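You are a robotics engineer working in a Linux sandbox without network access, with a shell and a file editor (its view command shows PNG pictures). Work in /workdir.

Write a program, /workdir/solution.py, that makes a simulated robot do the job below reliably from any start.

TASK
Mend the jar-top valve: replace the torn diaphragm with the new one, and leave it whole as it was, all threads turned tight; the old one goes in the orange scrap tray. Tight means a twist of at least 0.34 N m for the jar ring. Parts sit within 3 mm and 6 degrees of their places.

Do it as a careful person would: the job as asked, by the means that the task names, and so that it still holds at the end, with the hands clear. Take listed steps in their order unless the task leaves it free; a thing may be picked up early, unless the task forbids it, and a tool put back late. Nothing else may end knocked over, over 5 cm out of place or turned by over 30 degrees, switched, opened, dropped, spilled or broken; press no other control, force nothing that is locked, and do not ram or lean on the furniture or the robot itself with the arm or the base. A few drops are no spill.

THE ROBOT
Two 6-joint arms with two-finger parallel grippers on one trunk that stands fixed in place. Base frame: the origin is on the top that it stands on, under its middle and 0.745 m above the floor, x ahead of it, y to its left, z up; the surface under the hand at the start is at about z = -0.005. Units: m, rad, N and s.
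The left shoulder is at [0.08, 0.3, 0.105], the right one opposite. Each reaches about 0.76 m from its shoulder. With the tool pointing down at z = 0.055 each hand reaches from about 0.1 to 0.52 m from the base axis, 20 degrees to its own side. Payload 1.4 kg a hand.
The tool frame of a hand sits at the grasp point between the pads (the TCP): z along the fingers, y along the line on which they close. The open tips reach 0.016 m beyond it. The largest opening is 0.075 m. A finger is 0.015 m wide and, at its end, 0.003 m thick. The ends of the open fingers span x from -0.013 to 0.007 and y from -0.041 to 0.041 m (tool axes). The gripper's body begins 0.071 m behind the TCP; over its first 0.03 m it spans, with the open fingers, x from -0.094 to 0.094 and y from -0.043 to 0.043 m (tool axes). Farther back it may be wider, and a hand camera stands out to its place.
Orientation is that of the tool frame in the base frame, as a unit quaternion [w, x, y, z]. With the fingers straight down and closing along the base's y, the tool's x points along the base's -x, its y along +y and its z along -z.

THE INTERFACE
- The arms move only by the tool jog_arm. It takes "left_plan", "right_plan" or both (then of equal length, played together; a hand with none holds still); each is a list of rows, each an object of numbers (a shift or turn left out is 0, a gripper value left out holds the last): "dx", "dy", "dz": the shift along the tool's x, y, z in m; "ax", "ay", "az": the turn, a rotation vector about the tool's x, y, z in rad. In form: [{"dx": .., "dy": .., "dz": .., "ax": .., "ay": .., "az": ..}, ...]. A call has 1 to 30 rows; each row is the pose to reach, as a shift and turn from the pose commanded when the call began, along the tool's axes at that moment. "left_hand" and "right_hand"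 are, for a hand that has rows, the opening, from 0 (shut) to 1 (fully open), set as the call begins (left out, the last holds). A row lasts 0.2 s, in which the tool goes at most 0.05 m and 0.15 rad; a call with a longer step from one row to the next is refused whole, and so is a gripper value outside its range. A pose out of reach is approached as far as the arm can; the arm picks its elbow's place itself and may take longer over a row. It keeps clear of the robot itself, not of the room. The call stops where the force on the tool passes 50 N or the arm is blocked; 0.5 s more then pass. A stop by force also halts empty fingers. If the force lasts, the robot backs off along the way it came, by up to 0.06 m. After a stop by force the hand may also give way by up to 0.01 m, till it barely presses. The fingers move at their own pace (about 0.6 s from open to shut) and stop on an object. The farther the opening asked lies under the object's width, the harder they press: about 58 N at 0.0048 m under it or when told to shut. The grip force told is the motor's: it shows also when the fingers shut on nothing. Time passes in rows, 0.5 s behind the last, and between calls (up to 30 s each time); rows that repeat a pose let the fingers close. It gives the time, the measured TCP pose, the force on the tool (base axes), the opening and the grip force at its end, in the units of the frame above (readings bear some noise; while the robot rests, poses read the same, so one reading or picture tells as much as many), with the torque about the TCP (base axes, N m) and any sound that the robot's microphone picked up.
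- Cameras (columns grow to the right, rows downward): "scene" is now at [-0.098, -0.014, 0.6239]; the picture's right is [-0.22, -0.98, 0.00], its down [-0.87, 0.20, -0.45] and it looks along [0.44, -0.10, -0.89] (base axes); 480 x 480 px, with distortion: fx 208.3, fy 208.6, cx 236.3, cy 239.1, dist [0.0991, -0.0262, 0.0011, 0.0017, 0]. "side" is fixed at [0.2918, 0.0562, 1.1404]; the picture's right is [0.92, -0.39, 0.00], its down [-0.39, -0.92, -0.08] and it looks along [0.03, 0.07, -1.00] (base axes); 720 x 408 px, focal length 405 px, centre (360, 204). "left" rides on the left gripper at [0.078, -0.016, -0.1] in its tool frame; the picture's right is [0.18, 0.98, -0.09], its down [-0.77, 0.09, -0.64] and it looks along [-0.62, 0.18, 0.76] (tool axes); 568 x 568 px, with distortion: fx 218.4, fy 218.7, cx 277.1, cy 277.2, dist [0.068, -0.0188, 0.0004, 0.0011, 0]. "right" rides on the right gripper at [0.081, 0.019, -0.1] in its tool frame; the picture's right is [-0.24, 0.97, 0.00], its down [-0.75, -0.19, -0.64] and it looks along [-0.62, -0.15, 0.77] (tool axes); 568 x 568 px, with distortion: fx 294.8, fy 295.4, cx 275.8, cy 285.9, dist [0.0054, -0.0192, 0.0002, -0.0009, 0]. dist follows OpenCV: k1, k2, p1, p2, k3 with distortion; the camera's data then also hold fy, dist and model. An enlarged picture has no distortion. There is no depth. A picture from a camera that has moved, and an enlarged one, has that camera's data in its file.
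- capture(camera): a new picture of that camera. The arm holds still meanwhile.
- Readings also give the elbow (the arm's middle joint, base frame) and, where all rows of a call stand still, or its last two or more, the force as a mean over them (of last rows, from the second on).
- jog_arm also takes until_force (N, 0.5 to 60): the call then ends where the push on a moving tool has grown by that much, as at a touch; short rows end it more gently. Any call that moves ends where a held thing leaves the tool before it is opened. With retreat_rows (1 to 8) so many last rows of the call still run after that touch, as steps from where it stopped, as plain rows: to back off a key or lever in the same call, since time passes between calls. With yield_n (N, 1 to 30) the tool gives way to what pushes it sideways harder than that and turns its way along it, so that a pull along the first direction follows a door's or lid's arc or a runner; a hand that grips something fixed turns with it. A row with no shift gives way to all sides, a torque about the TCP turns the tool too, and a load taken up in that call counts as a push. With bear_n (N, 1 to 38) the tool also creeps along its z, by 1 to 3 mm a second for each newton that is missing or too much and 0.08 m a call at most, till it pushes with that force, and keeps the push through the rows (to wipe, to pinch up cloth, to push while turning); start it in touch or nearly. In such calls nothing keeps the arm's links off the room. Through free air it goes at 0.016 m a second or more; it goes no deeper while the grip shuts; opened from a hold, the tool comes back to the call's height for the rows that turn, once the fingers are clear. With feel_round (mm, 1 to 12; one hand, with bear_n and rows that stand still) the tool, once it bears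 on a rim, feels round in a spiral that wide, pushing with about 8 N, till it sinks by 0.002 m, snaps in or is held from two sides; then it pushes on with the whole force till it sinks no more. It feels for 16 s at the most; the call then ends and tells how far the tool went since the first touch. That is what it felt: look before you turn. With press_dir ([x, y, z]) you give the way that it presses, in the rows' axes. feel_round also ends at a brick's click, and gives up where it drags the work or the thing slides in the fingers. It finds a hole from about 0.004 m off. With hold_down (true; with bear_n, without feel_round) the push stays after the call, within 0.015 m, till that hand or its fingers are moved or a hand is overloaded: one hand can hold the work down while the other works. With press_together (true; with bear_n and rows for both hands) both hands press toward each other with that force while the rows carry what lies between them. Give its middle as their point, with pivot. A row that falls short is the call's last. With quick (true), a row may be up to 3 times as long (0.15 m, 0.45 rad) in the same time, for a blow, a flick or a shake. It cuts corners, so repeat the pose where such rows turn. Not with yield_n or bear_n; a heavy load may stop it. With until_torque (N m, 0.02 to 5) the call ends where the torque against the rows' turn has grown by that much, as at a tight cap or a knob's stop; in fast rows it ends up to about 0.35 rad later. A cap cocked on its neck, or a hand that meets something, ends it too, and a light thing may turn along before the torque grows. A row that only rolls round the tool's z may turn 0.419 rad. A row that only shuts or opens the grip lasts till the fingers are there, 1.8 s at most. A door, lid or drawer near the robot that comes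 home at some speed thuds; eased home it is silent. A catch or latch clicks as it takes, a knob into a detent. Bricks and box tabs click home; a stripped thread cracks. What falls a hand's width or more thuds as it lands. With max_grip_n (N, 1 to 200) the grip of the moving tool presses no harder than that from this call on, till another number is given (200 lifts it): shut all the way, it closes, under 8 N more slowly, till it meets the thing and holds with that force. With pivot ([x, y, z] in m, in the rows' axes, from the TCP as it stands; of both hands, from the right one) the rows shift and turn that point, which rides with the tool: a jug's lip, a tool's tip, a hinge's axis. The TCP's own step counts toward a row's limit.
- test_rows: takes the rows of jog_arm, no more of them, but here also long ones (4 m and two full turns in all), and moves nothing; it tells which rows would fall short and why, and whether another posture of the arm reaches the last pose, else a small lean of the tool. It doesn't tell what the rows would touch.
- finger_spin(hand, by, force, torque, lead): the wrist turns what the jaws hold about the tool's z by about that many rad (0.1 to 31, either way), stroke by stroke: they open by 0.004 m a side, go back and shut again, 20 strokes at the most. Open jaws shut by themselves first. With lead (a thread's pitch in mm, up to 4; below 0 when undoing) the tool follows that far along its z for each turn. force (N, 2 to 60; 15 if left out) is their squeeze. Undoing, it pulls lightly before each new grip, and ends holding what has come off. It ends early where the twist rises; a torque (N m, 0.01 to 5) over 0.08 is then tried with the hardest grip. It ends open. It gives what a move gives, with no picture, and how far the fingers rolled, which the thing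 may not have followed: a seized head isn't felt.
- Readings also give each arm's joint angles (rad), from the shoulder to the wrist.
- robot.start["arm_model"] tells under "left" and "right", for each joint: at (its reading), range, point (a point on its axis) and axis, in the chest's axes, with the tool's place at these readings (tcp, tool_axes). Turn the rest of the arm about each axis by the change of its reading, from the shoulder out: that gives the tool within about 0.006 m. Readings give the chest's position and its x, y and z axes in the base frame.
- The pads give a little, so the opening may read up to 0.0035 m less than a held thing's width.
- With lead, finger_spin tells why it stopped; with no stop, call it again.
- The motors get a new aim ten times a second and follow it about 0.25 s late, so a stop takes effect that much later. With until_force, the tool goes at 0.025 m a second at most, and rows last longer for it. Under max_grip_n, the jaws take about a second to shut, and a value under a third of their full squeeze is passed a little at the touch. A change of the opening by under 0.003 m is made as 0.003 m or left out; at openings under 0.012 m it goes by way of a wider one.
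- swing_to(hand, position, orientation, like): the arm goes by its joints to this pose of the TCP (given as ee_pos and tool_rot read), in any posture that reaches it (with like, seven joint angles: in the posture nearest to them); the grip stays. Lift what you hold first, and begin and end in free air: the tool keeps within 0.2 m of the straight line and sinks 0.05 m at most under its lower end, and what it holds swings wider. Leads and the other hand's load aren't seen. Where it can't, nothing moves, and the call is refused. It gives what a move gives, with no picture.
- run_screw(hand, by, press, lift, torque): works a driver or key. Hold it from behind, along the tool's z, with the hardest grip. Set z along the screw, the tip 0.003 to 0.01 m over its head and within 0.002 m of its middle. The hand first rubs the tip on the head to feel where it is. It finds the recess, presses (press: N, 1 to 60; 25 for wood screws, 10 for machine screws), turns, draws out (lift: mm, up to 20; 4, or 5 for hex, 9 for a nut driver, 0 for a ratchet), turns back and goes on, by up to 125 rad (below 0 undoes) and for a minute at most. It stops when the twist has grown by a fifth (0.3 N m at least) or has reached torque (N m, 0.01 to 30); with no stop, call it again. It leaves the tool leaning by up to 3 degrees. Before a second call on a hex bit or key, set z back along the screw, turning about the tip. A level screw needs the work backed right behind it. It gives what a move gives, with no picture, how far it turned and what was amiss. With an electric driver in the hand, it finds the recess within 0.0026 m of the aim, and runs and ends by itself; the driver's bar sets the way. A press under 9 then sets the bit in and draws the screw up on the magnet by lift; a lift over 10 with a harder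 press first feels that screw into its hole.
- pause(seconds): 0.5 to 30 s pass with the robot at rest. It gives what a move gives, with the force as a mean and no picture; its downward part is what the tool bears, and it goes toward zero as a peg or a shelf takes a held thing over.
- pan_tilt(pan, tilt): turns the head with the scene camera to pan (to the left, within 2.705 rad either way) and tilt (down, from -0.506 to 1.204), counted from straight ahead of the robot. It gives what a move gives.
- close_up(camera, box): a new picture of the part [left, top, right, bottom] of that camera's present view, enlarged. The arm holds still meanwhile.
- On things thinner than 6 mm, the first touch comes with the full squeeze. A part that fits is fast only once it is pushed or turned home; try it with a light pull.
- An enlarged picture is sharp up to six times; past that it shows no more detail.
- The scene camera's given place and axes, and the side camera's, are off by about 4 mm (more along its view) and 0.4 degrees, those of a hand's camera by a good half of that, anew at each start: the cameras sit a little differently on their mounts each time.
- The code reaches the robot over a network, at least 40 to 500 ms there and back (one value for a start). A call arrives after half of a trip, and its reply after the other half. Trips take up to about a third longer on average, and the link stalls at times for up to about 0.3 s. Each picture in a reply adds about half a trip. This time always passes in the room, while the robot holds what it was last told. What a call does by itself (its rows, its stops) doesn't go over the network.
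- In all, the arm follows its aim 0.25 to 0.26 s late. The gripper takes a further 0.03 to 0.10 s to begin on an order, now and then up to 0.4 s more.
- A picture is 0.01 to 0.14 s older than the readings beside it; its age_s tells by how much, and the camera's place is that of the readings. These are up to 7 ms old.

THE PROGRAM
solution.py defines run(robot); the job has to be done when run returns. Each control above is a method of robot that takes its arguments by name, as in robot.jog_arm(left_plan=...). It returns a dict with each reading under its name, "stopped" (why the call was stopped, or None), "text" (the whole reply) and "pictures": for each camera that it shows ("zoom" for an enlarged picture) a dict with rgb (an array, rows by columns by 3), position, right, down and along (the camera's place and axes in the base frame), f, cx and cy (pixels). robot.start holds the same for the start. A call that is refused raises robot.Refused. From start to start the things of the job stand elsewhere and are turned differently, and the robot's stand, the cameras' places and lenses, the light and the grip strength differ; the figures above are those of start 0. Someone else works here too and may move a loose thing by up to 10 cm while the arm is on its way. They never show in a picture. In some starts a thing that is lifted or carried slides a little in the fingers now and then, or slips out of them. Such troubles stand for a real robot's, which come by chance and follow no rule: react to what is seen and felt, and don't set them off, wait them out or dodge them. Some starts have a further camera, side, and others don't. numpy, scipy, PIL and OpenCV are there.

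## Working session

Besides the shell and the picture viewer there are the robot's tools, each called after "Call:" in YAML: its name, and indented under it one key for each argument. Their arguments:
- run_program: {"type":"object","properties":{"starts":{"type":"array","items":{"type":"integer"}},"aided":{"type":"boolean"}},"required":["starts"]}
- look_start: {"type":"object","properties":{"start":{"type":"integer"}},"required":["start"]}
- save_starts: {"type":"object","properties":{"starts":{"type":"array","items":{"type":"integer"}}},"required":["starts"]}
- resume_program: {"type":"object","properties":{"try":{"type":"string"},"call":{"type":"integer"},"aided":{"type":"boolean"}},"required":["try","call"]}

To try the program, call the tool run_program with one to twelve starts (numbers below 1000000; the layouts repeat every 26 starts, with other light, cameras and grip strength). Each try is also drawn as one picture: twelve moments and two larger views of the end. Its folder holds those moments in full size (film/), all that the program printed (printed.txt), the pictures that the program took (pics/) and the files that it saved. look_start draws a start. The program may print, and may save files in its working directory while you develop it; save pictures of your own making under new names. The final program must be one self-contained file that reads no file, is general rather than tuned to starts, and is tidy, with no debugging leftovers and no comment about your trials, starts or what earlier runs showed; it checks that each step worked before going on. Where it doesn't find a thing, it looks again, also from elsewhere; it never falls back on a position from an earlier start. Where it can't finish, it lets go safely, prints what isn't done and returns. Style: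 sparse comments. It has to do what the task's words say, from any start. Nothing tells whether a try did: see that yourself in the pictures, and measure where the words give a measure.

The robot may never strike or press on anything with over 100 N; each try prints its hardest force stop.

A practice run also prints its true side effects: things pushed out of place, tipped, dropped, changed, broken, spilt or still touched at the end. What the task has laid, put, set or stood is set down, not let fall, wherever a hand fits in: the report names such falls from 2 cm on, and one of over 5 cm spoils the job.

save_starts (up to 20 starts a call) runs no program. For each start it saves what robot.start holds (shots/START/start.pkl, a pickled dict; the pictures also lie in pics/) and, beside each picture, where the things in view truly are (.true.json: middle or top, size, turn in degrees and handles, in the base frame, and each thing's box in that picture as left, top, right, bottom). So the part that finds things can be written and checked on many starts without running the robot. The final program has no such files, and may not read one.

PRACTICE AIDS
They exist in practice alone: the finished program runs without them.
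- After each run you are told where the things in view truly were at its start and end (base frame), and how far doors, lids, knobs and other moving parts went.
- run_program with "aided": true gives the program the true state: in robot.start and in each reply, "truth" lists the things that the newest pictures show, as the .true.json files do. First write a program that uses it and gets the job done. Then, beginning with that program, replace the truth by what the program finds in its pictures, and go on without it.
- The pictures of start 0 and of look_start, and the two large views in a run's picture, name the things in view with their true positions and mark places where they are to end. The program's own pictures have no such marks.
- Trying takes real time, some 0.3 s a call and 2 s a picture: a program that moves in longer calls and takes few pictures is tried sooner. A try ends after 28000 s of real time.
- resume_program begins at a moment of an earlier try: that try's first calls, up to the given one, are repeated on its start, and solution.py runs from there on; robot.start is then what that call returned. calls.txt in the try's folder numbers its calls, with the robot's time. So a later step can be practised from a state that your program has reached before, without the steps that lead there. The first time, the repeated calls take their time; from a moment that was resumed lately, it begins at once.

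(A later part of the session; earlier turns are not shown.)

```bash
cd /workdir && sed -n 520,1000p solution.py
```

```text
    spread = np.array([sideways, sideways, upward, tilt, tilt, spin])
    if view.depth(thing.middle) < 0.03:
        return thing, 0.0
    pixels = view.f[0] * MM / view.depth(thing.middle)
    doubt = max(sideways, upward, tilt * thing.size) / MM
    x = np.zeros(6)
    if isinstance(thing.shape, Coil):
        # One picture does not tell a coil's distance, so it may only shift the way that is more in doubt.
        spread[[2] if sideways > upward else [0, 1]], spread[5] = 0.0002, 20
        x, found = search(view, thing, spread, others, np.geomspace(max(doubt / 3, 1.2), 0.15, 9))
        return thing.nudged(x), found
    if roughly or doubt * pixels > 4:
        x, found = search(view, thing, spread, others, np.geomspace(max(doubt / 3, 1), 2 / pixels, 5))
    if not roughly:
        x, found = fit_edges(view, lambda x, check: thing.nudged(x).outline(view.eye, others if check else None),
                             x, spread, (10, 6, 4, 3) if pixels > 2.5 else (6, 4, 2))
    return thing.nudged(x), found


def judged(view, fit, others, reach):
    """A fit that began from a wild guess, scored anew so that each spot of the picture counts once."""
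    thing, found = fit
    X, tangent, seen = thing.outline(view.eye, others)
    uv = view.project(X)
    seen &= view.shows(uv)
    if isinstance(thing.shape, Coil):
        return (thing.flipped() if lean(thing.T) > np.pi / 2 else thing), found * min(seen.mean(), 0.85)
    spots = np.round(uv[seen] * view.depth(thing.middle) / view.f[0] / 0.002)
    keep = np.flatnonzero(seen)[np.unique(spots, axis=0, return_index=True)[1]]
    found = fit_edges(view, lambda x, _: (X[keep] + x, tangent[keep], True), np.zeros(3), [1e-4] * 3, [reach])[1]
    return thing, found * min(len(keep) / (0.3 * len(X)), 1)


def lettering(view, bonnet):
    """The bonnet's label, unrolled degree by degree: its ink, and where view shows it."""
    unspun = bonnet.at(pose(rexp(swing(UP, bonnet.T[:3, 2])), bonnet.point(0)))
    X = unspun.world([circle(12.4, z, 360) for z in np.arange(35, 44, 0.3)])
    uv = view.project(X)
    shown = view.shows(uv) & ((unit(X - X.mean(1, keepdims=True)) * unit(view.eye - X)).sum(2) > 0.25)
    grey = sample(view.rgb.mean(2), uv) + 10
    return np.clip(0.9 - grey / np.percentile(grey, 90, axis=0), 0, 0.4) * shown, np.float32(shown)


def label_turn(now, before):
    """The turn that brings the lettering back to where it was before; half a turn if it is out of sight."""
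    ink, shown = before
    if (ink ** 2).sum() < 25:
        return 0.0
    matches = []
    for degrees in range(-180, 180):
        turned, visible = np.roll(now, degrees, 2)
        matches.append(2 * (turned * ink).sum() / ((turned ** 2 * shown + ink ** 2 * visible).sum() + 8))
    return np.radians(np.argmax(matches) - 180) if max(matches) > 0.7 else np.pi


# ---------------------------------------------------------------- the arms

# A finger's edge as its camera sees it, with y counted from the pad.
FINGER = MM * np.array([[-53.7, 0, -55], [-19.2, 0, -0.9], [-4.4, 0, 15.8], [6.6, 0, 15.7], [6.6, 2.85, 15.7],
                        [6.5, 6, -2], [9, 19.8, -48]])
FINGER_ROOT = MM * rectangle(-75, 10, 0, 26, -62)
PALM = MM * np.vstack([rectangle(-94, 14, -50, 50, z) for z in (-60, -100)])
PAD = MM * np.array([0.0, 0.0, 9.0])
# Balls (x, y, z, radius) that stand for a finger and for the rest of the hand.
FINGER_BALLS = MM * np.array([[5, 1.5, 14.3, 2], [-3, 1.5, 14.3, 2], [4, 3, -2, 4], [-16, 3, -2, 4], [1, 7, -25, 9],
                              [-29, 7, -25, 9], [-2, 11, -53, 16], [-42, 11, -53, 16], [-81, 11, -61, 17]])
HAND_BALLS = MM * np.array([[x, y, -90, 26] for x in (-10, -45, -75) for y in (-25, 25)]
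                           + [[-44, 0, -135, 36], [-44, 0, -175, 40]])
# The give of each joint, in rad per metre of the hand's lever about it.
SAG = np.array([0, 0.039, 0.02, 0.08, 0, 0])
BIAS_LIMIT = np.array([0.012] * 3 + [0.08] * 3)
OPEN = 0.075
FELL_SHORT = "an arm fell short"


def angle_about(axis, a, b):
    return np.arctan2(np.linalg.det([axis, a, b]), a @ b - (a @ axis) * (b @ axis))


class Chain:
    """An arm's kinematics: a turntable, three parallel hinges and two wrist axes that cross."""

    def __init__(self, model, chest):
        used = norm(np.array(model["axis"])) > 0.5
        self.axes = unit(np.array(model["axis"])[used]) @ chest[:3, :3].T
        self.points = apply(chest, np.array(model["point"])[used])
        self.limits = np.array(model["range"])[used] - np.array(model["at"])[used, None]
        self.home = chest @ pose(Rotation.from_matrix(np.array(model["tool_axes"]).T).as_matrix(), model["tcp"])
        self.wrist = self.points[5] + self.axes[5] * ((self.points[4] - self.points[5]) @ self.axes[5])

    def joint(self, i, angle):
        R = rexp(self.axes[i] * angle)
        return pose(R, self.points[i] - R @ self.points[i])

    def links(self, q):
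        links = [np.eye(4)]
        for i, angle in enumerate(q):
            links.append(links[-1] @ self.joint(i, angle))
        return links[1:]

    def tool(self, q):
        return self.links(q)[-1] @ self.home

    def solve(self, T):
        a, p = self.axes, self.points
        M = T @ inv(self.home)
        turn = angle_about(a[0], self.wrist - p[0], apply(M, self.wrist) - p[0])
        M = self.joint(0, -turn) @ M
        pitch = angle_about(a[1], a[5], M[:3, :3] @ a[5])
        hinges = rexp(a[1] * pitch)
        R = hinges.T @ M[:3, :3]
        yaw = angle_about(a[4], a[5], R @ a[5])
        roll = angle_about(a[5], a[4], rexp(-a[4] * yaw) @ R @ a[4])
        reach = apply(M, self.wrist) + hinges @ (p[3] - self.wrist) - p[1]
        upper, fore = p[2] - p[1], p[3] - p[2]
        bend = (reach @ reach - upper @ upper - fore @ fore) / (2 * norm(upper) * norm(fore))
        elbow = np.arccos(np.clip(bend, -1, 1)) - angle_about(a[1], upper, fore)
        shoulder = angle_about(a[1], upper + rexp(a[1] * elbow) @ fore, reach)
        return np.array([turn, shoulder, elbow, wrap(pitch - shoulder - elbow), yaw, roll])

    def room(self, q):
        """How far the joints are from their limits, and the elbow from being stretched out."""
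        return min((q - self.limits[:, 0] - [0, 0, 0.25, 0, 0, 0]).min(), (self.limits[:, 1] - q).min())

    def sag(self, q):
        links = self.links(q)
        hand = apply(links[-1] @ self.home, HAND_BALLS[:, :3].mean(0))
        return SAG * [np.linalg.det([L[:3, :3] @ a, hand - apply(L, p), -UP])
                      for L, a, p in zip(links, self.axes, self.points)]


class Link:
    """The robot's calls and its newest readings."""

    def __init__(self, robot):
        self.robot, self.now = robot, dict(robot.start)
        self.lenses = {name: View(picture) for name, picture in robot.start["pictures"].items()}

    def call(self, name, **arguments):
        try:
            reply = getattr(self.robot, name)(**arguments)
        except self.robot.Refused as refusal:
            raise Trouble(f"{name} was refused: {refusal}") from None
        self.now.update(reply)
        return reply

    def capture(self, camera):
        picture = self.call("capture", camera=camera)["pictures"][camera]
        self.lenses[camera] = View(picture)
        return View(picture)

    def close_up(self, camera, point, radius):
        lens = self.lenses[camera]
        half = lens.f[0] * radius * norm(point - lens.eye) / max(lens.depth(point), 0.03) ** 2
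        half = int(np.clip(half, lens.width / 13, lens.width / 2 - 1))
        u, v = np.clip(lens.project(point), half, [lens.width - half, lens.height - half])
        box = [int(u) - half, int(v) - half, int(u) + half, int(v) + half]
        return View(self.call("close_up", camera=camera, box=box)["pictures"]["zoom"])


class Arm:
    """One arm, moved in true poses: its readings are corrected by joint offsets and a shift."""

    def __init__(self, link, side):
        self.link, self.side = link, side
        chest = pose(np.array(link.now["chest axes"]).T, link.now["chest position"])
        self.chain = Chain(link.now["arm_model"][side], chest)
        self.base = self.chain.points[0] * [1, 1, 0]
        self.mount = inv(self.reading) @ link.lenses[side].T
        self.errors, self.calibrated = np.zeros(9), False
        self.resync()

    def read(self, name):
        return self.link.now[f"{self.side}_{name}"]

    @property
    def reading(self):
        w, x, y, z = self.read("tool_rot")
        return pose(Rotation.from_quat([x, y, z, w]).as_matrix(), self.read("ee_pos"))

    @property
    def tool(self):
        return self.true(self.reading, self.errors)

    @property
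    def eye(self):
        return apply(self.tool, self.mount[:3, 3])

    @property
    def width(self):
        return self.read("grip_width")

    def true(self, reading, errors):
        q = self.chain.solve(reading)
        change = self.chain.tool(q + errors[:6] + self.chain.sag(q)) @ inv(self.chain.tool(q))
        return moved(change @ reading, errors[6:])

    def correct(self, errors):
        self.aim, self.errors = self.true(self.as_read(self.aim), errors), errors

    def joints(self, T):
        q = self.chain.solve(moved(T, -self.errors[6:]))
        return q, q - self.errors[:6] - self.chain.sag(q - self.errors[:6])

    def as_read(self, T):
        true, read = self.joints(T)
        return self.chain.tool(read) @ inv(self.chain.tool(true)) @ moved(T, -self.errors[6:])

    def reaches(self, T, margin=0.02):
        return self.chain.room(self.chain.solve(moved(T, -self.errors[6:])) - self.errors[:6]) > margin

    def azimuth(self, point):
        return np.arctan2(point[1] - self.base[1], point[0] - self.base[0])

    def eased(self, T, pivot=PAD, most=0.5):
        """T, leaning outward about a point of the tool by as little as the arm needs to get there."""
        point = apply(T, pivot)
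        axis = unit(np.cross(point - self.base, UP))
        for angle in np.arange(0, most, 0.03):
            leaning = about(point, axis * angle) @ T
            if self.reaches(leaning):
                return leaning
        return T

    def balls(self, T, width):
        """Balls (x, y, z, radius) that cover the hand at T, the wrist and the forearm."""
        fingers = [(FINGER_BALLS + [0, width / 2, 0, 0]) * [1, side, 1, 1] for side in (-1, 1)]
        balls = np.vstack([*fingers, HAND_BALLS, np.r_[self.mount[:3, 3], 0.024]])
        balls[:, :3] = apply(T, balls[:, :3])
        links = self.chain.links(self.chain.solve(moved(T, -self.errors[6:])))
        elbow, hinge, motor = (apply(links[i], self.chain.points[i]) + self.errors[6:] for i in (2, 3, 4))
        arm = np.vstack([np.linspace(elbow, hinge, 4), motor])
        return np.vstack([balls, np.c_[arm, np.full(len(arm), 0.05)]])

    def own_room(self, balls):
        """How far the hand is from where the robot would stop it short of its own shoulder and upper arm."""
        shoulder = self.base + rz(self.azimuth(balls[-1])) @ [0.02, 0, 0.105]
        spine = np.vstack([np.linspace(self.base, shoulder, 6), np.linspace(shoulder, balls[-5, :3], 12)])
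        return (norm(balls[:-5, None, :3] - spine) - balls[:-5, 3:]).min() - 0.048

    def hulls(self, T=None):
        """The hulls of the hand, the forearm and the upper arm, as they stand or with the tool at T."""
        balls = self.balls(self.tool if T is None else T, self.width)
        groups = balls[:-5], balls[-5:], np.vstack([balls[-5], np.r_[self.chain.points[1], 0.05]])
        spokes = np.vstack([circle(1, 0, 8), UP, -UP])
        return [(group[:, None, :3] + group[:, None, 3:] * spokes).reshape(-1, 3) for group in groups]

    def fingers(self, tool):
        """The hulls of what the camera sees of its own hand."""
        finger = np.vstack([FINGER, FINGER_ROOT]) + [0, self.width / 2, 0]
        return [apply(tool, X) for X in (finger, finger * [1, -1, 1], PALM)]

    def resync(self):
        """After a stop, the robot commands the pose that it read; the hand then hangs a little lower."""
        reading = self.reading
        self.bias = np.r_[0, 0, 0, 0.022 * unit(np.cross(reading[:3, 3] - self.base, UP))]
        self.command, self.aim = moved(reading, self.bias[:3], self.bias[3:]), self.tool

    def follow(self, poses, width=None, **options):
        """Play one row for each pose. Tells why the robot stopped early, if it did."""
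        poses = [T for A, B in zip([self.aim] + poses, poses) for T in between(A, B, 0.035, 0.135)]
        for first in range(0, len(poses), 30):
            some = poses[first:first + 30]
            commands = [moved(self.as_read(T), self.bias[:3], self.bias[3:]) for T in some]
            rows = [dict(zip(("dx", "dy", "dz", "ax", "ay", "az"), map(float, np.r_[S[:3, 3], rlog(S[:3, :3])])))
                    for S in inv(self.command) @ commands]
            if width is not None:
                options[f"{self.side}_hand"] = float(np.clip(width / OPEN, 0, 1))
            reply = self.link.call("jog_arm", **{f"{self.side}_plan": rows}, **options)
            self.command, self.aim = commands[-1], some[-1]
            if reply["stopped"] or "out of reach" in reply["text"]:
                self.resync()
            if reply["stopped"] or norm(gap(self.aim, some[-1])[0]) > 0.02:
                return reply["stopped"] or FELL_SHORT
        return None

    def go(self, poses, **options):
        """Follow poses to their end; where the robot will not go on, come back the same way."""
        way = [self.aim] + poses
        stopped = self.follow(poses, **options)
        if stopped == FELL_SHORT:
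            reached = np.argmin([norm(gap(self.aim, T)[0]) for T in way])
            self.follow(way[:max(reached, 1)][::-1])
        if stopped:
            raise Trouble(stopped)

    def move(self, goal, step=0.008, turn=0.08, **options):
        self.go(between(self.aim, goal, step, turn), **options)

    def settle(self, goal, within=0.0005, step=0.008, **options):
        """Move to goal through free air, and make up for what the soft joints fall short by."""
        self.move(goal, step, **options)
        for _ in range(4):
            shift, turn = gap(self.tool, goal)
            if norm(shift * [1, 1, 0.3]) < within and norm(turn) < 20 * within:
                break
            self.bias = np.clip(self.bias + np.r_[shift * [1, 1, 0.6], 0.7 * turn], -BIAS_LIMIT, BIAS_LIMIT)
            self.move(goal)

    def grip(self, force):
        self.go([self.aim] * 6, width=0, max_grip_n=force)

    def open(self, width):
        self.follow([self.aim] * 4, width=width)

    def look(self, point=None, radius=None):
        """A picture, enlarged round point if that is given; its mask hidden covers the hand."""
        tool = self.tool
        self.link.lenses[self.side].T = tool @ self.mount
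        view = self.link.capture(self.side) if point is None else self.link.close_up(self.side, point, radius)
        view.T = tool @ self.mount
        view.hidden = view.fill(self.fingers(tool), 2 + view.f[0] / 300)
        return view

    def find_mount(self):
        """Tell from the fingers' edges where the camera really sits on the hand."""
        view, tool = self.look(apply(self.tool, PAD), 0.056), self.tool
        view.hidden[:] = False
        edge = np.vstack([np.linspace(a, b, 22)[1:-1] for a, b in zip(FINGER, FINGER[1:])]) + [0, self.width / 2, 0]
        way = np.repeat(unit(np.diff(FINGER, axis=0)), 20, 0)
        edge, way = (np.vstack([X, X * [1, -1, 1]]) for X in (edge, way))
        shift, found = fit_edges(view, lambda x, _: (apply(tool, edge + x), way @ tool[:3, :3].T, True),
                                 np.zeros(3), [0.0025] * 3, (30, 15, 8, 4, 3))
        if found > 0.3:
            self.mount = moved(self.mount, -shift)
        return found > 0.3


# ---------------------------------------------------------------- what is on the bench

# All poses are counted as if the bench lay at this height; the arms are calibrated to that.
BENCH = -0.005
CELL = 0.004
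GRID = np.stack(np.meshgrid(np.arange(-0.25, 1.0, CELL), np.arange(-0.8, 0.8, CELL), BENCH, indexing="ij"), -1)[:, :, 0]
TRAY_WALL, TRAY_FLOOR = 0.029, 0.004
PARKED = 0.4
# How well a lost part has to fit to be worth a try, and for its way of lying to be beyond doubt.
LIKELY, SURE = 0.28, 0.44


def slab(outline, height):
    """The hull over an outline, from the bench up."""
    return np.vstack([outline * [1, 1, 0] + UP * (BENCH + z) for z in (-0.01, height)])


def inset(corners, by):
    return corners + by * unit(corners.mean(0) - corners)


def mast(foot, pole):
    return [slab(circle(foot, 0), 0.048), np.vstack([circle(pole, 0), circle(pole, 0.4) - [0.06, 0, 0]])]


def best_places(layers, yaws, count):
    """The poses on the bench that collect most from layers of (map, box in the pose's frame, weight)."""
    offsets = np.dstack(np.meshgrid(*[np.arange(-75, 76) * CELL] * 2, indexing="ij"))
    scores = []
    for yaw in yaws:
        x, y = np.moveaxis(offsets @ rz(yaw)[:2, :2], -1, 0)
        score = 0
        for layer, (x0, x1, y0, y1), weight in layers:
            box = np.float32((abs(x) >= x0) & (abs(x) < x1) & (y >= y0) & (y < y1))
            score = score + weight * cv2.filter2D(np.float32(layer), -1, box / box.sum())
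        scores.append(score)
    best, places = np.max(scores, 0), []
    for _ in range(count):
        cell = np.unravel_index(best.argmax(), best.shape)
        places.append(pose(rz(yaws[np.argmax([score[cell] for score in scores])]), GRID[cell]))
        best[norm(GRID - GRID[cell]) < 0.06] = -np.inf
    return places


def patches(mask, least):
    """The pixels (u, v) of each connected patch of at least that area, largest first."""
    labels, _ = ndimage.label(mask)
    areas = np.bincount(labels.ravel())
    return [np.argwhere(labels == i)[:, ::-1] for i in np.argsort(-areas) if i and areas[i] >= least]


class Obstacles:
    """Convex hulls, for telling how far balls keep from them."""

    def __init__(self, hulls):
        faces = [np.unique(ConvexHull(X).equations.round(4), axis=0) for X in hulls]
        self.faces, self.firsts = np.vstack(faces), np.cumsum([0] + [len(f) for f in faces[:-1]])

    def room(self, balls):
        heights = balls[:, :3] @ self.faces[:, :3].T + self.faces[:, 3]
        return (np.maximum.reduceat(heights, self.firsts, 1).min(1) - balls[:, 3]).min()


class Bench:
    """Where everything is, as last seen. A part is seated in the valve, loose, or else not known."""

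    def __init__(self, link, arms):
        self.link, self.arms = link, arms
        self.valve = self.tray = self.leaflet = self.bare = self.edges = None
        self.seated, self.loose, self.touches = [TORN, SPRING, BONNET, RING], {}, []
        self.stands = mast(0.054, 0.031)
        for arm in arms:
            self.stands += [slab(rectangle(-0.045, 0.045, -0.106, 0.106, 0) + arm.base, 0.026),
                            slab(circle(0.05, 0) + arm.base, 0.16)]

    def in_valve(self, part, height=None):
        lift = (part.seat if height is None else height) * self.valve.scale
        return Thing(part.shape, self.valve.T @ pose(p=lift * UP), self.valve.scale)

    def height(self, thing):
        return self.valve.local(thing.point(0))[2]

    def in_mouth(self, point):
        return norm((point - self.valve.middle)[:2]) < 0.028

    def in_place(self, part):
        thing, seat = self.loose[part], self.in_valve(part)
        return norm(thing.middle - seat.middle) < 0.0024 and lean(inv(seat.T) @ thing.T) < 0.02 + 0.08 * part.play

    def thing(self, part):
        return self.in_valve(part) if part in self.seated else self.loose.get(part)

    def forget(self, part):
        self.seated = [other for other in self.seated if other is not part]
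        self.loose.pop(part, None)

    def things(self, but=()):
        """The valve and the parts, leaving out these parts; FIXTURE leaves out the valve with all in it."""
        parts = list(self.loose) if FIXTURE in but else self.seated + list(self.loose)
        return [self.valve] * (FIXTURE not in but) + [self.thing(part) for part in parts if part not in but]

    def parking(self, arm, azimuth=PARKED):
        """The hand drawn in and swung outward by azimuth, or by as much of it as keeps it over the bench."""
        for angle in np.linspace(azimuth, 0, 9) * np.sign(arm.base[1]):
            T = arm.eased(pose(rz(angle) @ DOWN, arm.base + rz(angle) @ [0.19, 0, 0.15]))
            if self.edge_room(arm.balls(T, OPEN)) > 0.005:
                break
        return T

    def obstacles(self, arm, but, ahead):
        """What is in the arm's way; when planning ahead, the other arm counts as parked."""
        hulls = self.stands + [self.leaflet]
        for thing in self.things(but):
            hulls += thing.hulls() if thing is self.valve else [np.vstack(thing.hulls())]
        if self.tray is not None:
            inner = inset(self.tray, 0.008)
            hulls += [slab(np.vstack([self.tray[[i - 1, i]], inner[[i - 1, i]]]), TRAY_WALL) for i in range(4)]
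        hulls += [np.vstack(other.hulls(self.parking(other) if ahead else None))
                  for other in self.arms if other is not arm]
        return Obstacles(hulls)

    def scene(self, point=None, radius=None):
        view = self.link.capture("scene") if point is None else self.link.close_up("scene", point, radius)
        view.hidden = view.fill(self.stands + [hull for arm in self.arms for hull in arm.hulls()])
        return view

    def find_top(self, view):
        """Find the bare bench and its edges, beyond which there may be walls. Gives a map of what covers it."""
        uv = view.project(GRID)
        warmth = sample(view.tint(WARM), uv)
        level = np.percentile(warmth[norm(GRID - [0.2, 0, 0]) < 0.2], 35)
        covered = np.where(view.inside(uv), np.clip((warmth - level - 0.08) / 0.12, 0, 1), 1)
        self.bare = ~ndimage.binary_opening(covered > 0.7, disc(1))
        top = GRID[ndimage.binary_opening(covered < 0.7, disc(4))]
        free = np.vstack([top, top - [0.5, 0, 0], *(hull for arm in self.arms for hull in arm.hulls())])
        self.edges = ConvexHull(free[:, :2]).equations
        return covered

    def overhang(self, X):
        return (X[..., :2] @ self.edges[:, :2].T + self.edges[:, 2]).max(-1)

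    def edge_room(self, balls):
        return -(self.overhang(balls) + balls[:, 3]).max()

    def survey(self):
        """Find the leaflet and the valve in a picture of the whole scene."""
        view = self.scene()
        uv, covered = view.project(GRID), self.find_top(view)
        grey = np.log(sample(view.rgb.mean(2), uv) + 20)
        printed = np.minimum(abs(grey - cv2.GaussianBlur(grey, (0, 0), 3)) / 0.1, 1) * (sample(view.hidden, uv) < 0.5)
        self.find_leaflet(covered, printed)
        plate = [(covered, (0, 0.09, -0.04, 0.04), 1), (covered, (0, 0.09, -0.07, -0.05), -0.35),
                 (covered, (0.11, 0.13, -0.04, 0.04), -0.35), (covered, (0.04, 0.1, 0.055, 0.075), -0.3),
```

```bash
cd /workdir && sed -n 1000,1440p solution.py
```

```text
                 (covered, (0.11, 0.13, -0.04, 0.04), -0.35), (covered, (0.04, 0.1, 0.055, 0.075), -0.3),
                 (printed, (0, 0.09, -0.04, 0.04), 0.5)]
        for T in best_places(plate, np.radians(np.arange(-180, 0, 7.5)), 4):
            if self.find_valve(T):
                return True
        return False

    def find_leaflet(self, covered, printed):
        """The leaflet stands on its front edge and leans back by 30 degrees."""
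        sheet = [(covered, (0, 0.18, 0, 0.03), 1), (covered, (0, 0.18, -0.025, 0), -1),
                 (covered, (0.24, 0.28, -0.01, 0.03), -0.3), (printed * covered, (0, 0.18, 0.05, 0.28), 1.5)]
        T = best_places(sheet, np.radians(np.arange(-150, -29, 3)), 1)[0]
        along = np.arange(-0.3, 0.3, CELL)
        cells = (apply(T, along[:, None] * [1, 0, 0] + [0, 0.016, 0]) - GRID[0, 0])[:, 1::-1] / CELL
        free = along[sample(covered, cells) < 0.5]
        left, right = free[free < -0.15].max(initial=-0.3) - 0.005, free[free > 0.15].min(initial=0.3) + 0.005
        self.leaflet = apply(T, [[x, y, z] for x in (left, right) for y, z in ((-0.012, 0), (0.155, 0.3), (0.22, 0))])

    def find_valve(self, T):
        view = self.scene(T[:3, 3] + 0.04 * UP, 0.15)
        fits = []
        for turn, scale in product((0, np.pi), (0.96 * MM, 1.04 * MM)):
            self.valve = Thing(FIXTURE, T @ pose(rz(turn)), scale)
            fits.append(locate(view, self.valve, 0.012, 0.015, 0.005, self.things()[1:], spin=0.07))
        valve, found = max(fits, key=quality)
        ratio = (BENCH - view.eye[2]) / (valve.T[2, 3] - view.eye[2])
        yaw = np.arctan2(valve.T[1, 0], valve.T[0, 0])
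        self.valve = Thing(FIXTURE, pose(rz(yaw), view.eye + ratio * (valve.T[:3, 3] - view.eye)), ratio * valve.scale)
        return found > 0.35

    def warmer(self, view):
        """How much warmer than the bare bench each pixel is."""
        X = GRID[self.bare][::7]
        uv = view.project(X[view.depth(X) > 0.05])
        uv = uv[view.shows(uv)]
        warmth = view.tint(WARM)
        return warmth - np.percentile(sample(warmth, uv) if len(uv) else warmth, 40)

    def find_tray(self, view):
        """Take the tray's rim from the orange patch that view shows on the bench."""
        X = view.at_height(np.dstack(np.meshgrid(range(view.width), range(view.height))), BENCH)
        orange = (self.warmer(view) > 0.85) & (view.tint(RED) > 0.1) & (self.overhang(X) < 0.03)
        orange &= ~view.hidden & ~view.fill([self.leaflet])
        if orange.sum() < 50:
            return False
        yellow = np.log(view.rgb + 12) @ YELLOW
        orange &= yellow > np.median(yellow[orange]) - 0.25
        for uv in patches(ndimage.binary_opening(orange, disc(1)), 50)[:3]:
            box = cv2.minAreaRect(np.float32(view.at_height(uv, BENCH + 0.8 * TRAY_WALL)[:, :2]))
            if 0.06 < min(box[1]) and max(box[1]) < 0.17:
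                self.tray = np.c_[cv2.boxPoints(box), np.full(4, BENCH)]
                return True
        return False

    def floor(self, point):
        """The height of the flat thing under point; of the bench, as it was felt near there."""
        if (abs(self.valve.local(point)[:2]) < FIXTURE.corners[2, :2]).all():
            return BENCH + FIXTURE.thickness * self.valve.scale
        if self.depth_in_tray(point) > 0:
            return BENCH + TRAY_FLOOR
        weights = [1 / (0.01 + norm((touch - point)[:2])) ** 3 for touch in self.touches]
        return np.average([BENCH] + [touch[2] for touch in self.touches], weights=[0.12 ** -3] + weights)

    def depth_in_tray(self, point):
        return cv2.pointPolygonTest(np.float32(self.tray[:, :2] / MM), tuple(point[:2] / MM), True) * MM

    def strays(self, view, part):
        """Points where view shows something unexplained of about the part's size, the largest first."""
        warmth = self.warmer(view)
        metre = view.f[0] / view.depth(view.at_height([view.width / 2, view.height / 2], BENCH))
        known = view.fill([hull for thing in self.things([part]) for hull in thing.hulls()], 0.003 * metre)
        if part is NEW:
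            odd = (warmth > 0.6) & (view.tint(RED) > 0.32)
        else:
            odd = (warmth > 0.13) & ~known & ~view.hidden
        odd &= ~view.fill([slab(self.tray, TRAY_WALL)], 0.003 * metre) & ~view.fill([self.leaflet])
        tray = view.fill([inset(self.tray, 0.012) + TRAY_WALL * UP]) & ~known & ~view.hidden
        if tray.any():
            yellow = view.tint(YELLOW)
            odd |= tray & (yellow < np.median(yellow[tray]) - 0.35)
        size = np.hypot(part.shape.radius, part.shape.top / 2) * self.valve.scale
        for uv in patches(ndimage.binary_closing(odd, disc(0.003 * metre + 1)), 0.25 * (size * metre) ** 2):
            centre, radius = cv2.minEnclosingCircle(np.float32(uv))
            point = view.at_height(centre, BENCH + 0.012)
            if 0.4 < radius * view.depth(point) / view.f[0] / size < 1.8 and view.overlooks(point):
                yield point

    def identify(self, view, part, point):
        """The part in the way of lying that fits view best near point, and how well."""
        fits, others, uv = [], self.things([part]), view.project(point)
        coloured = np.ones_like(view.hidden)
        for weights, least, most in part.tints:
            tint = view.tint(weights)
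            coloured &= (least < tint) & (tint < most)
        for tilts in (part.rests, range(15, 180, 30)):
            guesses = []
            for tilt in np.radians(tilts):
                for yaw in np.linspace(0, 2 * np.pi, int(1.5 + 11 * np.sin(tilt)), endpoint=False):
                    thing = self.lying(part, rz(yaw) @ rexp([0, tilt, 0]), point)
                    thing = thing.at(moved(thing.T, view.at_height(uv, thing.middle[2]) - thing.middle))
                    guess = locate(view, thing, 0.009, 0.004, 0.15, others, roughly=True)
                    guesses.append(judged(view, guess, others, 8))
            for thing, _ in sorted(guesses, key=quality)[-4:]:
                thing, found = judged(view, locate(view, thing, 0.002, 0.0018, 0.08, others), others, 3)
                covered = view.fill(thing.hulls())
                fits.append((thing, found * min(coloured[covered].sum() / (0.25 * covered.sum() + 1), 1)))
            if max(map(quality, fits)) > SURE:
                break
        return max(fits, key=quality)

    def lying(self, part, R, point):
        """The part, turned by R, resting with its middle over point."""
        thing = Thing(part.shape, pose(R), self.valve.scale)
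        floor = self.in_valve(part, part.rest).T[2, 3] if self.in_mouth(point) else self.floor(point)
        return thing.at(pose(R, np.r_[(point - thing.middle)[:2], floor - thing.heights().min()]))

    def rested(self, part, R, point):
        """The part as it comes to rest over point when it is let go turned by R."""
        rest = min(np.radians(part.rests), key=lambda rest: abs(rest - lean(R) + 0.01))
        return self.lying(part, tilted(R, rest), point)

    def spots(self, part, arms, ends, count):
        """Bare places for the part, in the open and in easy reach of arms, the nearest to ends first."""
        free = self.bare & (norm(GRID - self.tray.mean(0)) > 0.075)
        for other, thing in self.loose.items():
            if other is not part:
                free &= norm((GRID - thing.middle)[..., :2]) > thing.size + 0.012
        X = GRID[ndimage.distance_transform_edt(free) * CELL > part.shape.radius * MM + 0.024]
        faces = ConvexHull(self.leaflet).equations
        reach = norm(X[:, None] - [arm.base for arm in arms])
        cramped = np.c_[0.17 - norm(X), 0.1 - (X @ faces[:, :3].T + faces[:, 3]).max(1), 0.19 - reach, reach - 0.43]
        X = X[np.argsort(norm(X[:, None] - ends).mean(1) + 3 * np.maximum(cramped, 0).sum(1))]
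        spots = []
        while len(X) and len(spots) < count:
            spots.append(X[0])
            X = X[norm(X - X[0]) > 0.04]
        return spots


# ---------------------------------------------------------------- choosing poses and ways

HEADINGS = np.radians(np.arange(0, 360, 15))
PITCHES = (0, -0.2, 0.2, -0.4, 0.4, -0.6, 0.6, -0.75, 0.75)
# The room left under a load, which may slide down in the fingers.
SLIDE = 0.016
# The robot keeps clear of its mast by the poses that it reads, not by the true ones.
KEEP_OUT = Obstacles(mast(0.055, 0.034))


def pointing(point, R, floor):
    """The tool's pose with these axes that has the middle of the pads at point, or as low as the floor lets it."""
    T = pose(R, point - R @ PAD)
    return moved(T, UP * max(floor + 0.002 - apply(T, FINGER[2:4])[:, 2].min(), 0))


class Planner:
    """Judges poses of one arm, opened to width, among obstacles. load is a thing in the tool's frame."""

    def __init__(self, bench, arm, width, but=(), load=None, ahead=False):
        self.bench, self.arm, self.width, self.obstacles = bench, arm, width, bench.obstacles(arm, but, ahead)
        self.load = np.zeros((0, 3)) if load is None else np.vstack(load.hulls())[::2]

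    def room(self, T):
        """How far hand and load keep from the obstacles, and from the bench."""
        own = self.arm.balls(T, self.width)
        load = np.c_[apply(T, self.load), np.zeros(len(self.load))]
        balls = np.vstack([own, load, load - [0, 0, SLIDE, 0]])
        room = min(self.obstacles.room(balls), self.arm.own_room(own), self.bench.edge_room(own) + 0.01)
        if norm(T[:2, 3]) < 0.25:
            read = self.arm.as_read(T)
            room = min(room, KEEP_OUT.room(self.arm.balls(read, self.width)))
        return room, (balls[:, 2] - balls[:, 3]).min() - BENCH

    def cost(self, T, least_room=0.0):
        """Low for an easy posture with room round it, infinite where the hand cannot come down to T."""
        above = moved(T, 0.012 * UP)
        if not (self.arm.reaches(T, 0.03) and self.arm.reaches(above, 0.03)):
            return np.inf
        room, height = self.room(T)
        room = min(room, self.room(moved(T, 0.04 * UP))[0])
        if room < least_room or height < 0:
            return np.inf
        q = self.arm.joints(above)[1]
        strains = [0.03 - room, 0.2 - self.arm.chain.room(q), norm((T[:3, 3] - self.arm.base)[:2]) - 0.42]
        return 0.3 * q[5] ** 2 + np.maximum(strains, 0) @ [60, 6, 40]

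    def ranked(self, poses, extra=lambda T: 0):
        costs = [(self.cost(T) + extra(T), T) for T in poses]
        return sorted((pair for pair in costs if np.isfinite(pair[0])), key=lambda pair: pair[0])

    def polar(self, T):
        azimuth = self.arm.azimuth(T[:3, 3])
        return np.r_[norm((T[:3, 3] - self.arm.base)[:2]), azimuth, rlog(rz(-azimuth) @ T[:3, :3] @ DOWN)]

    def unpolar(self, c, z):
        return pose(rz(c[1]) @ rexp(c[2:]) @ DOWN, self.arm.base + rz(c[1]) @ [c[0], 0, z])

    def lowest(self, c, floor, margin):
        """The lowest height at which the hand can pass with these polar coordinates."""
        z = floor - self.room(self.unpolar(c, 0))[1]
        while z < 0.24:
            T = self.arm.eased(self.unpolar(c, z))
            room = self.room(T)[0]
            if room > margin:
                return z if self.arm.reaches(T, 0) else np.inf
            z += max(margin - room, 0.008)
        return np.inf

    def route(self, goal, floor):
        """Poses from the arm's aim to goal that keep floor above the bench and rise over what is in the way."""
        start = self.arm.aim
        a, b = self.polar(start), self.polar(goal)
        detours = [np.r_[radius, p[1], q[2:]] for radius in (a[0], b[0], 0.165) for p in (a, b) for q in (a, b)]
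        for margin, via in product((0.008, 0.0, -0.008), [(a + b) / 2] + detours):
            legs = [np.linspace(p, q, int(norm((q - p) * [60, 22, 8, 8, 8])) + 2) for p, q in ((a, via), (via, b))]
            way = np.vstack([legs[0][:-1], legs[1]])
            heights = []
            for c in way:
                heights.append(self.lowest(c, floor, margin))
                if heights[-1] == np.inf:
                    break
            else:
                heights[0], heights[-1] = max(heights[0], start[2, 3]), max(heights[-1], goal[2, 3])
                apart = abs(np.subtract.outer(*[np.arange(len(way))] * 2))
                heights = (heights - 0.015 * np.maximum(apart - 2, 0)).max(1)
                corners = [start] + [self.unpolar(c, z) for c, z in zip(way, heights)] + [goal]
                poses = []
                for i, (A, B) in enumerate(zip(corners, corners[1:])):
                    poses += between(A, B, 0.02, 0.13) + [B] * 2 * (i in (0, len(way) - 1))
                return [self.arm.eased(T) for T in poses]
        raise Trouble(f"there is no free way for the {self.arm.side} arm")


# ---------------------------------------------------------------- the job

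ASIDE, TRAY, VALVE = "out of the valve", "into the scrap tray", "into the valve"
STEPS = [(RING, ASIDE), (BONNET, ASIDE), (SPRING, ASIDE), (TORN, TRAY),
         (NEW, VALVE), (SPRING, VALVE), (BONNET, VALVE), (RING, VALVE)]
LEAD = 0.003 / (2 * np.pi)
# The ring needs 0.34 N m; the wrist reads its own friction too.
TWIST = 0.63


class Job:
    def __init__(self, robot):
        self.link = Link(robot)
        self.arms = [Arm(self.link, side) for side in ("left", "right")]
        self.bench = Bench(self.link, self.arms)
        self.arm = None
        self.load, self.width, self.gape = None, None, OPEN
        self.finds, self.failed, self.labels = [], [], []

    # ------------------------------------------------------------ getting ready

    def prepare(self):
        self.link.call("pan_tilt", pan=0.0, tilt=1.0)
        self.bench.find_top(self.bench.scene())
        for arm in self.arms:
            high, parked = arm.eased(moved(arm.aim, 0.025 * UP)), self.bench.parking(arm)
            arm.go(between(arm.aim, high, 0.02, 0.1) + [high] + between(high, parked, 0.03, 0.1), width=OPEN)
        for pan, tilt in ((0.0, 1.0), (0.3, 0.9), (-0.3, 0.9)):
            self.link.call("pan_tilt", pan=pan, tilt=tilt)
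            if self.bench.survey():
                break
        else:
            raise Trouble("the valve is not to be seen")
        self.arms.sort(key=lambda arm: norm(arm.base - self.bench.valve.middle))
        self.find_tray()
        self.find(NEW)

    def park(self, arm, azimuth=PARKED):
        goal = self.bench.parking(arm, azimuth)
        if norm(gap(arm.aim, goal)[0]) > 0.03:
            arm.go(Planner(self.bench, arm, arm.width).route(goal, 0.08))

    def use(self, arm):
        self.arm = arm
        for other in self.arms:
            if other is not arm:
                self.park(other)
        if not arm.calibrated:
            self.calibrate()

    def travel(self, goal, width=None):
        planner = Planner(self.bench, self.arm, max(width or 0, self.arm.width), load=self.load)
        self.arm.go(planner.route(goal, 0.06 if self.load is None else 0.02), width=width)

    def face(self, point, roll, least=0.0):
        """Point the open hand at point from a little way off, rolled so and slanting by at least so much."""
        arm, planner = self.arm, Planner(self.bench, self.arm, OPEN)
        for slant in np.arange(least, 1.1, 0.1):
            R = rz(arm.azimuth(point)) @ rexp([0, -slant, 0]) @ rz(roll) @ DOWN
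            for distance in (0.125, 0.15 + 0.1 * slant):
                goal = pose(R, point - R[:, 2] * distance)
                if arm.reaches(goal) and planner.room(goal)[0] > 0.02:
                    self.travel(goal, OPEN)
                    return True
        return False

    def calibrate(self):
        """Find the arm's errors from pictures of the valve; the first arm also finds the valve's size."""
        arm, bench = self.arm, self.bench
        if not arm.find_mount():
            raise Trouble(f"the {arm.side} camera does not show its fingers")
        valve, sights = bench.valve, []
        free_size = 0.0 if any(other.calibrated for other in self.arms) else 0.012
        spread = np.array([0.015, 0.012, 0.012, 0.045, 0.04, 0.04, 0.02, 0.02, 0.02, free_size])

        def misfit(x):
            misses = [gap(valve.T, arm.true(reading, (x * spread)[:9]) @ arm.mount
                          @ pose(seen[:3, :3], seen[:3, 3] * (1 + x[9] * free_size))) for reading, seen in sights]
            return np.r_[(np.array(misses) / [[0.0006], [0.003]]).ravel(), x]

        x = np.zeros(10)
        for roll, least in ((0, 0.0), (0.9, 0.0), (-0.9, 0.0), (0, 0.4), (0.3, 0.7)):
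            if not self.face(valve.middle, roll, least):
                continue
            view, seen, found = arm.look(), valve, 0.0
            for doubt in ((0.003, 0.003, 0.01), (0.018, 0.008, 0.05), (0.01, 0.008, 0.02)):
                seen, found = likeliest([(seen, found), locate(view, seen, *doubt, bench.things()[1:], spin=doubt[2])])
            if found > 0.35:
                sights.append((arm.reading, inv(view.T) @ seen.T))
                x = least_squares(misfit, x).x
                arm.correct((x * spread)[:9])
        if len(sights) < 2:
            raise Trouble(f"the {arm.side} camera does not find the valve")
        bench.valve = Thing(FIXTURE, valve.T, valve.scale * (1 + x[9] * free_size))
        for thing in bench.loose.values():
            thing.scale = bench.valve.scale
        arm.calibrated = True

    # ------------------------------------------------------------ looking

    def scenes(self):
        """Pictures of the whole bench, with the arms out of the way in one place after another."""
        for azimuth in (PARKED, 1.0, -0.5):
            for arm in self.arms:
                self.park(arm, azimuth)
            yield self.bench.scene()

    def find_tray(self):
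        if not any(self.bench.find_tray(view) for view in self.scenes()):
            raise Trouble("the scrap tray is not to be seen")

    def sights(self, part):
        """Enlarged pictures of the places where a lost part may lie, each with its place."""
        bench = self.bench

        def closer(look, view):
            hollows = [bench.in_valve(part, part.rest).middle, bench.tray.mean(0) + 0.015 * UP]
            hollows = [point for point in hollows if view.overlooks(point) and view.shows(view.project(point))]
            return ((look(point, 0.06), point) for point in [*bench.strays(view, part), *hollows])

        if self.arm is not None:
            yield from closer(self.arm.look, self.arm.look())
        for whole, roll in zip(self.scenes(), (0, 1.8, -1.8)):
            yield from closer(bench.scene, whole)
            for point in (bench.valve.middle, bench.tray.mean(0)):
                yield from closer(bench.scene, bench.scene(point, 0.17))
            self.use(self.arms[0])
            if self.face(bench.valve.middle, roll):
                yield from closer(self.arm.look, self.arm.look())
        for point in bench.valve.world(list(product(range(-75, 76, 30), (-33, 33), [18]))):
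            yield self.arm.look(point, 0.06), point

    def find(self, part):
        """Look until the part is surely seen, else take the best sight; a place found before counts for less."""
        best = None, LIKELY
        for view, point in self.sights(part):
            thing, found = self.bench.identify(view, part, point)
            found -= 0.05 * sum(norm(thing.middle - place) < 0.015 for place in self.finds)
            best = max(best, (thing, found), key=quality)
            if found > part.enough + 0.14:
                break
        if best[0] is None:
            raise Trouble(f"the {part.name} is not to be seen")
        self.bench.loose[part] = best[0]
        self.finds.append(best[0].middle)

    @property
    def held(self):
        return self.load.at(self.arm.tool @ self.load.T)

    def see_valve(self):
        view, others = self.arm.look(), self.bench.things()[1:] + ([] if self.load is None else [self.held])
        valve, found = likeliest([locate(view, self.bench.valve, doubt, doubt, turn, others, spin=turn)
                                  for doubt, turn in ((0.0015, 0.005), (0.007, 0.02))])
        if found < 0.3:
            raise Trouble("the valve's plate is not where it should be")
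        self.bench.valve = valve

    def see_load(self, part, slid=0.003):
        """Find how the part sits in the fingers; it may have slid or swung since it was last seen."""
        self.check_grip(part)
        view, others = self.arm.look(self.held.middle, self.held.size + 0.01), self.bench.things()
        held, found = likeliest([locate(view, self.held, 0.002, upward, tilt, others)
                                 for upward, tilt in ((slid, 0.015), (1.8 * slid, 0.2))], part.noise)
        if found < 0.2:
            raise Trouble(f"the {part.name} is not seen in the fingers")
        self.load = held.at(inv(self.arm.tool) @ held.T)

    def see_part(self, part, doubt):
        """Look for the part where it should lie, and forget its place if it is not there."""
        thing = self.bench.thing(part)
        guesses = [(thing, 0.015), (thing, 0.25)]
        if part is RING and not self.in_mouth(part):
            guesses.append((thing.flipped(), 0.25))
        self.bench.forget(part)
        view, others = self.arm.look(thing.middle, thing.size + 3 * doubt + 0.004), self.bench.things()
        upward = max(doubt / 3, 0.0018)
        thing, found = likeliest([locate(view, guess, doubt, upward, tilt, others) for guess, tilt in guesses])
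        if found < part.enough:
            raise Trouble(f"the {part.name} is not where it was")
        if part is SPRING and not self.bench.in_mouth(thing.middle):
            thing = self.bench.rested(part, thing.T[:3, :3], thing.middle)
        if part is BONNET:
            self.labels.append(lettering(view, thing))
        self.bench.loose[part] = thing

    def see_seated(self, part):
        self.see_valve()
        self.see_part(part, 0.002)
        if not self.bench.in_place(part):
            raise Trouble(f"the {part.name} does not sit right")
        self.bench.forget(part)
        self.bench.seated.append(part)

    def see_tray(self):
        view = self.arm.look()
        view.hidden |= view.fill(self.held.hulls(), 4)
        if not self.bench.find_tray(view):
            raise Trouble("the scrap tray is not where it was")

    # ------------------------------------------------------------ planning

    def opening(self, width):
        return min(width * self.bench.valve.scale + (0.02 if width > 20 else 0.013), OPEN)

    def grasps(self, part, pitch):
        """Tool poses that close across the part's axis, leaning by pitch about the line on which they close."""
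        thing = self.bench.thing(part)
```

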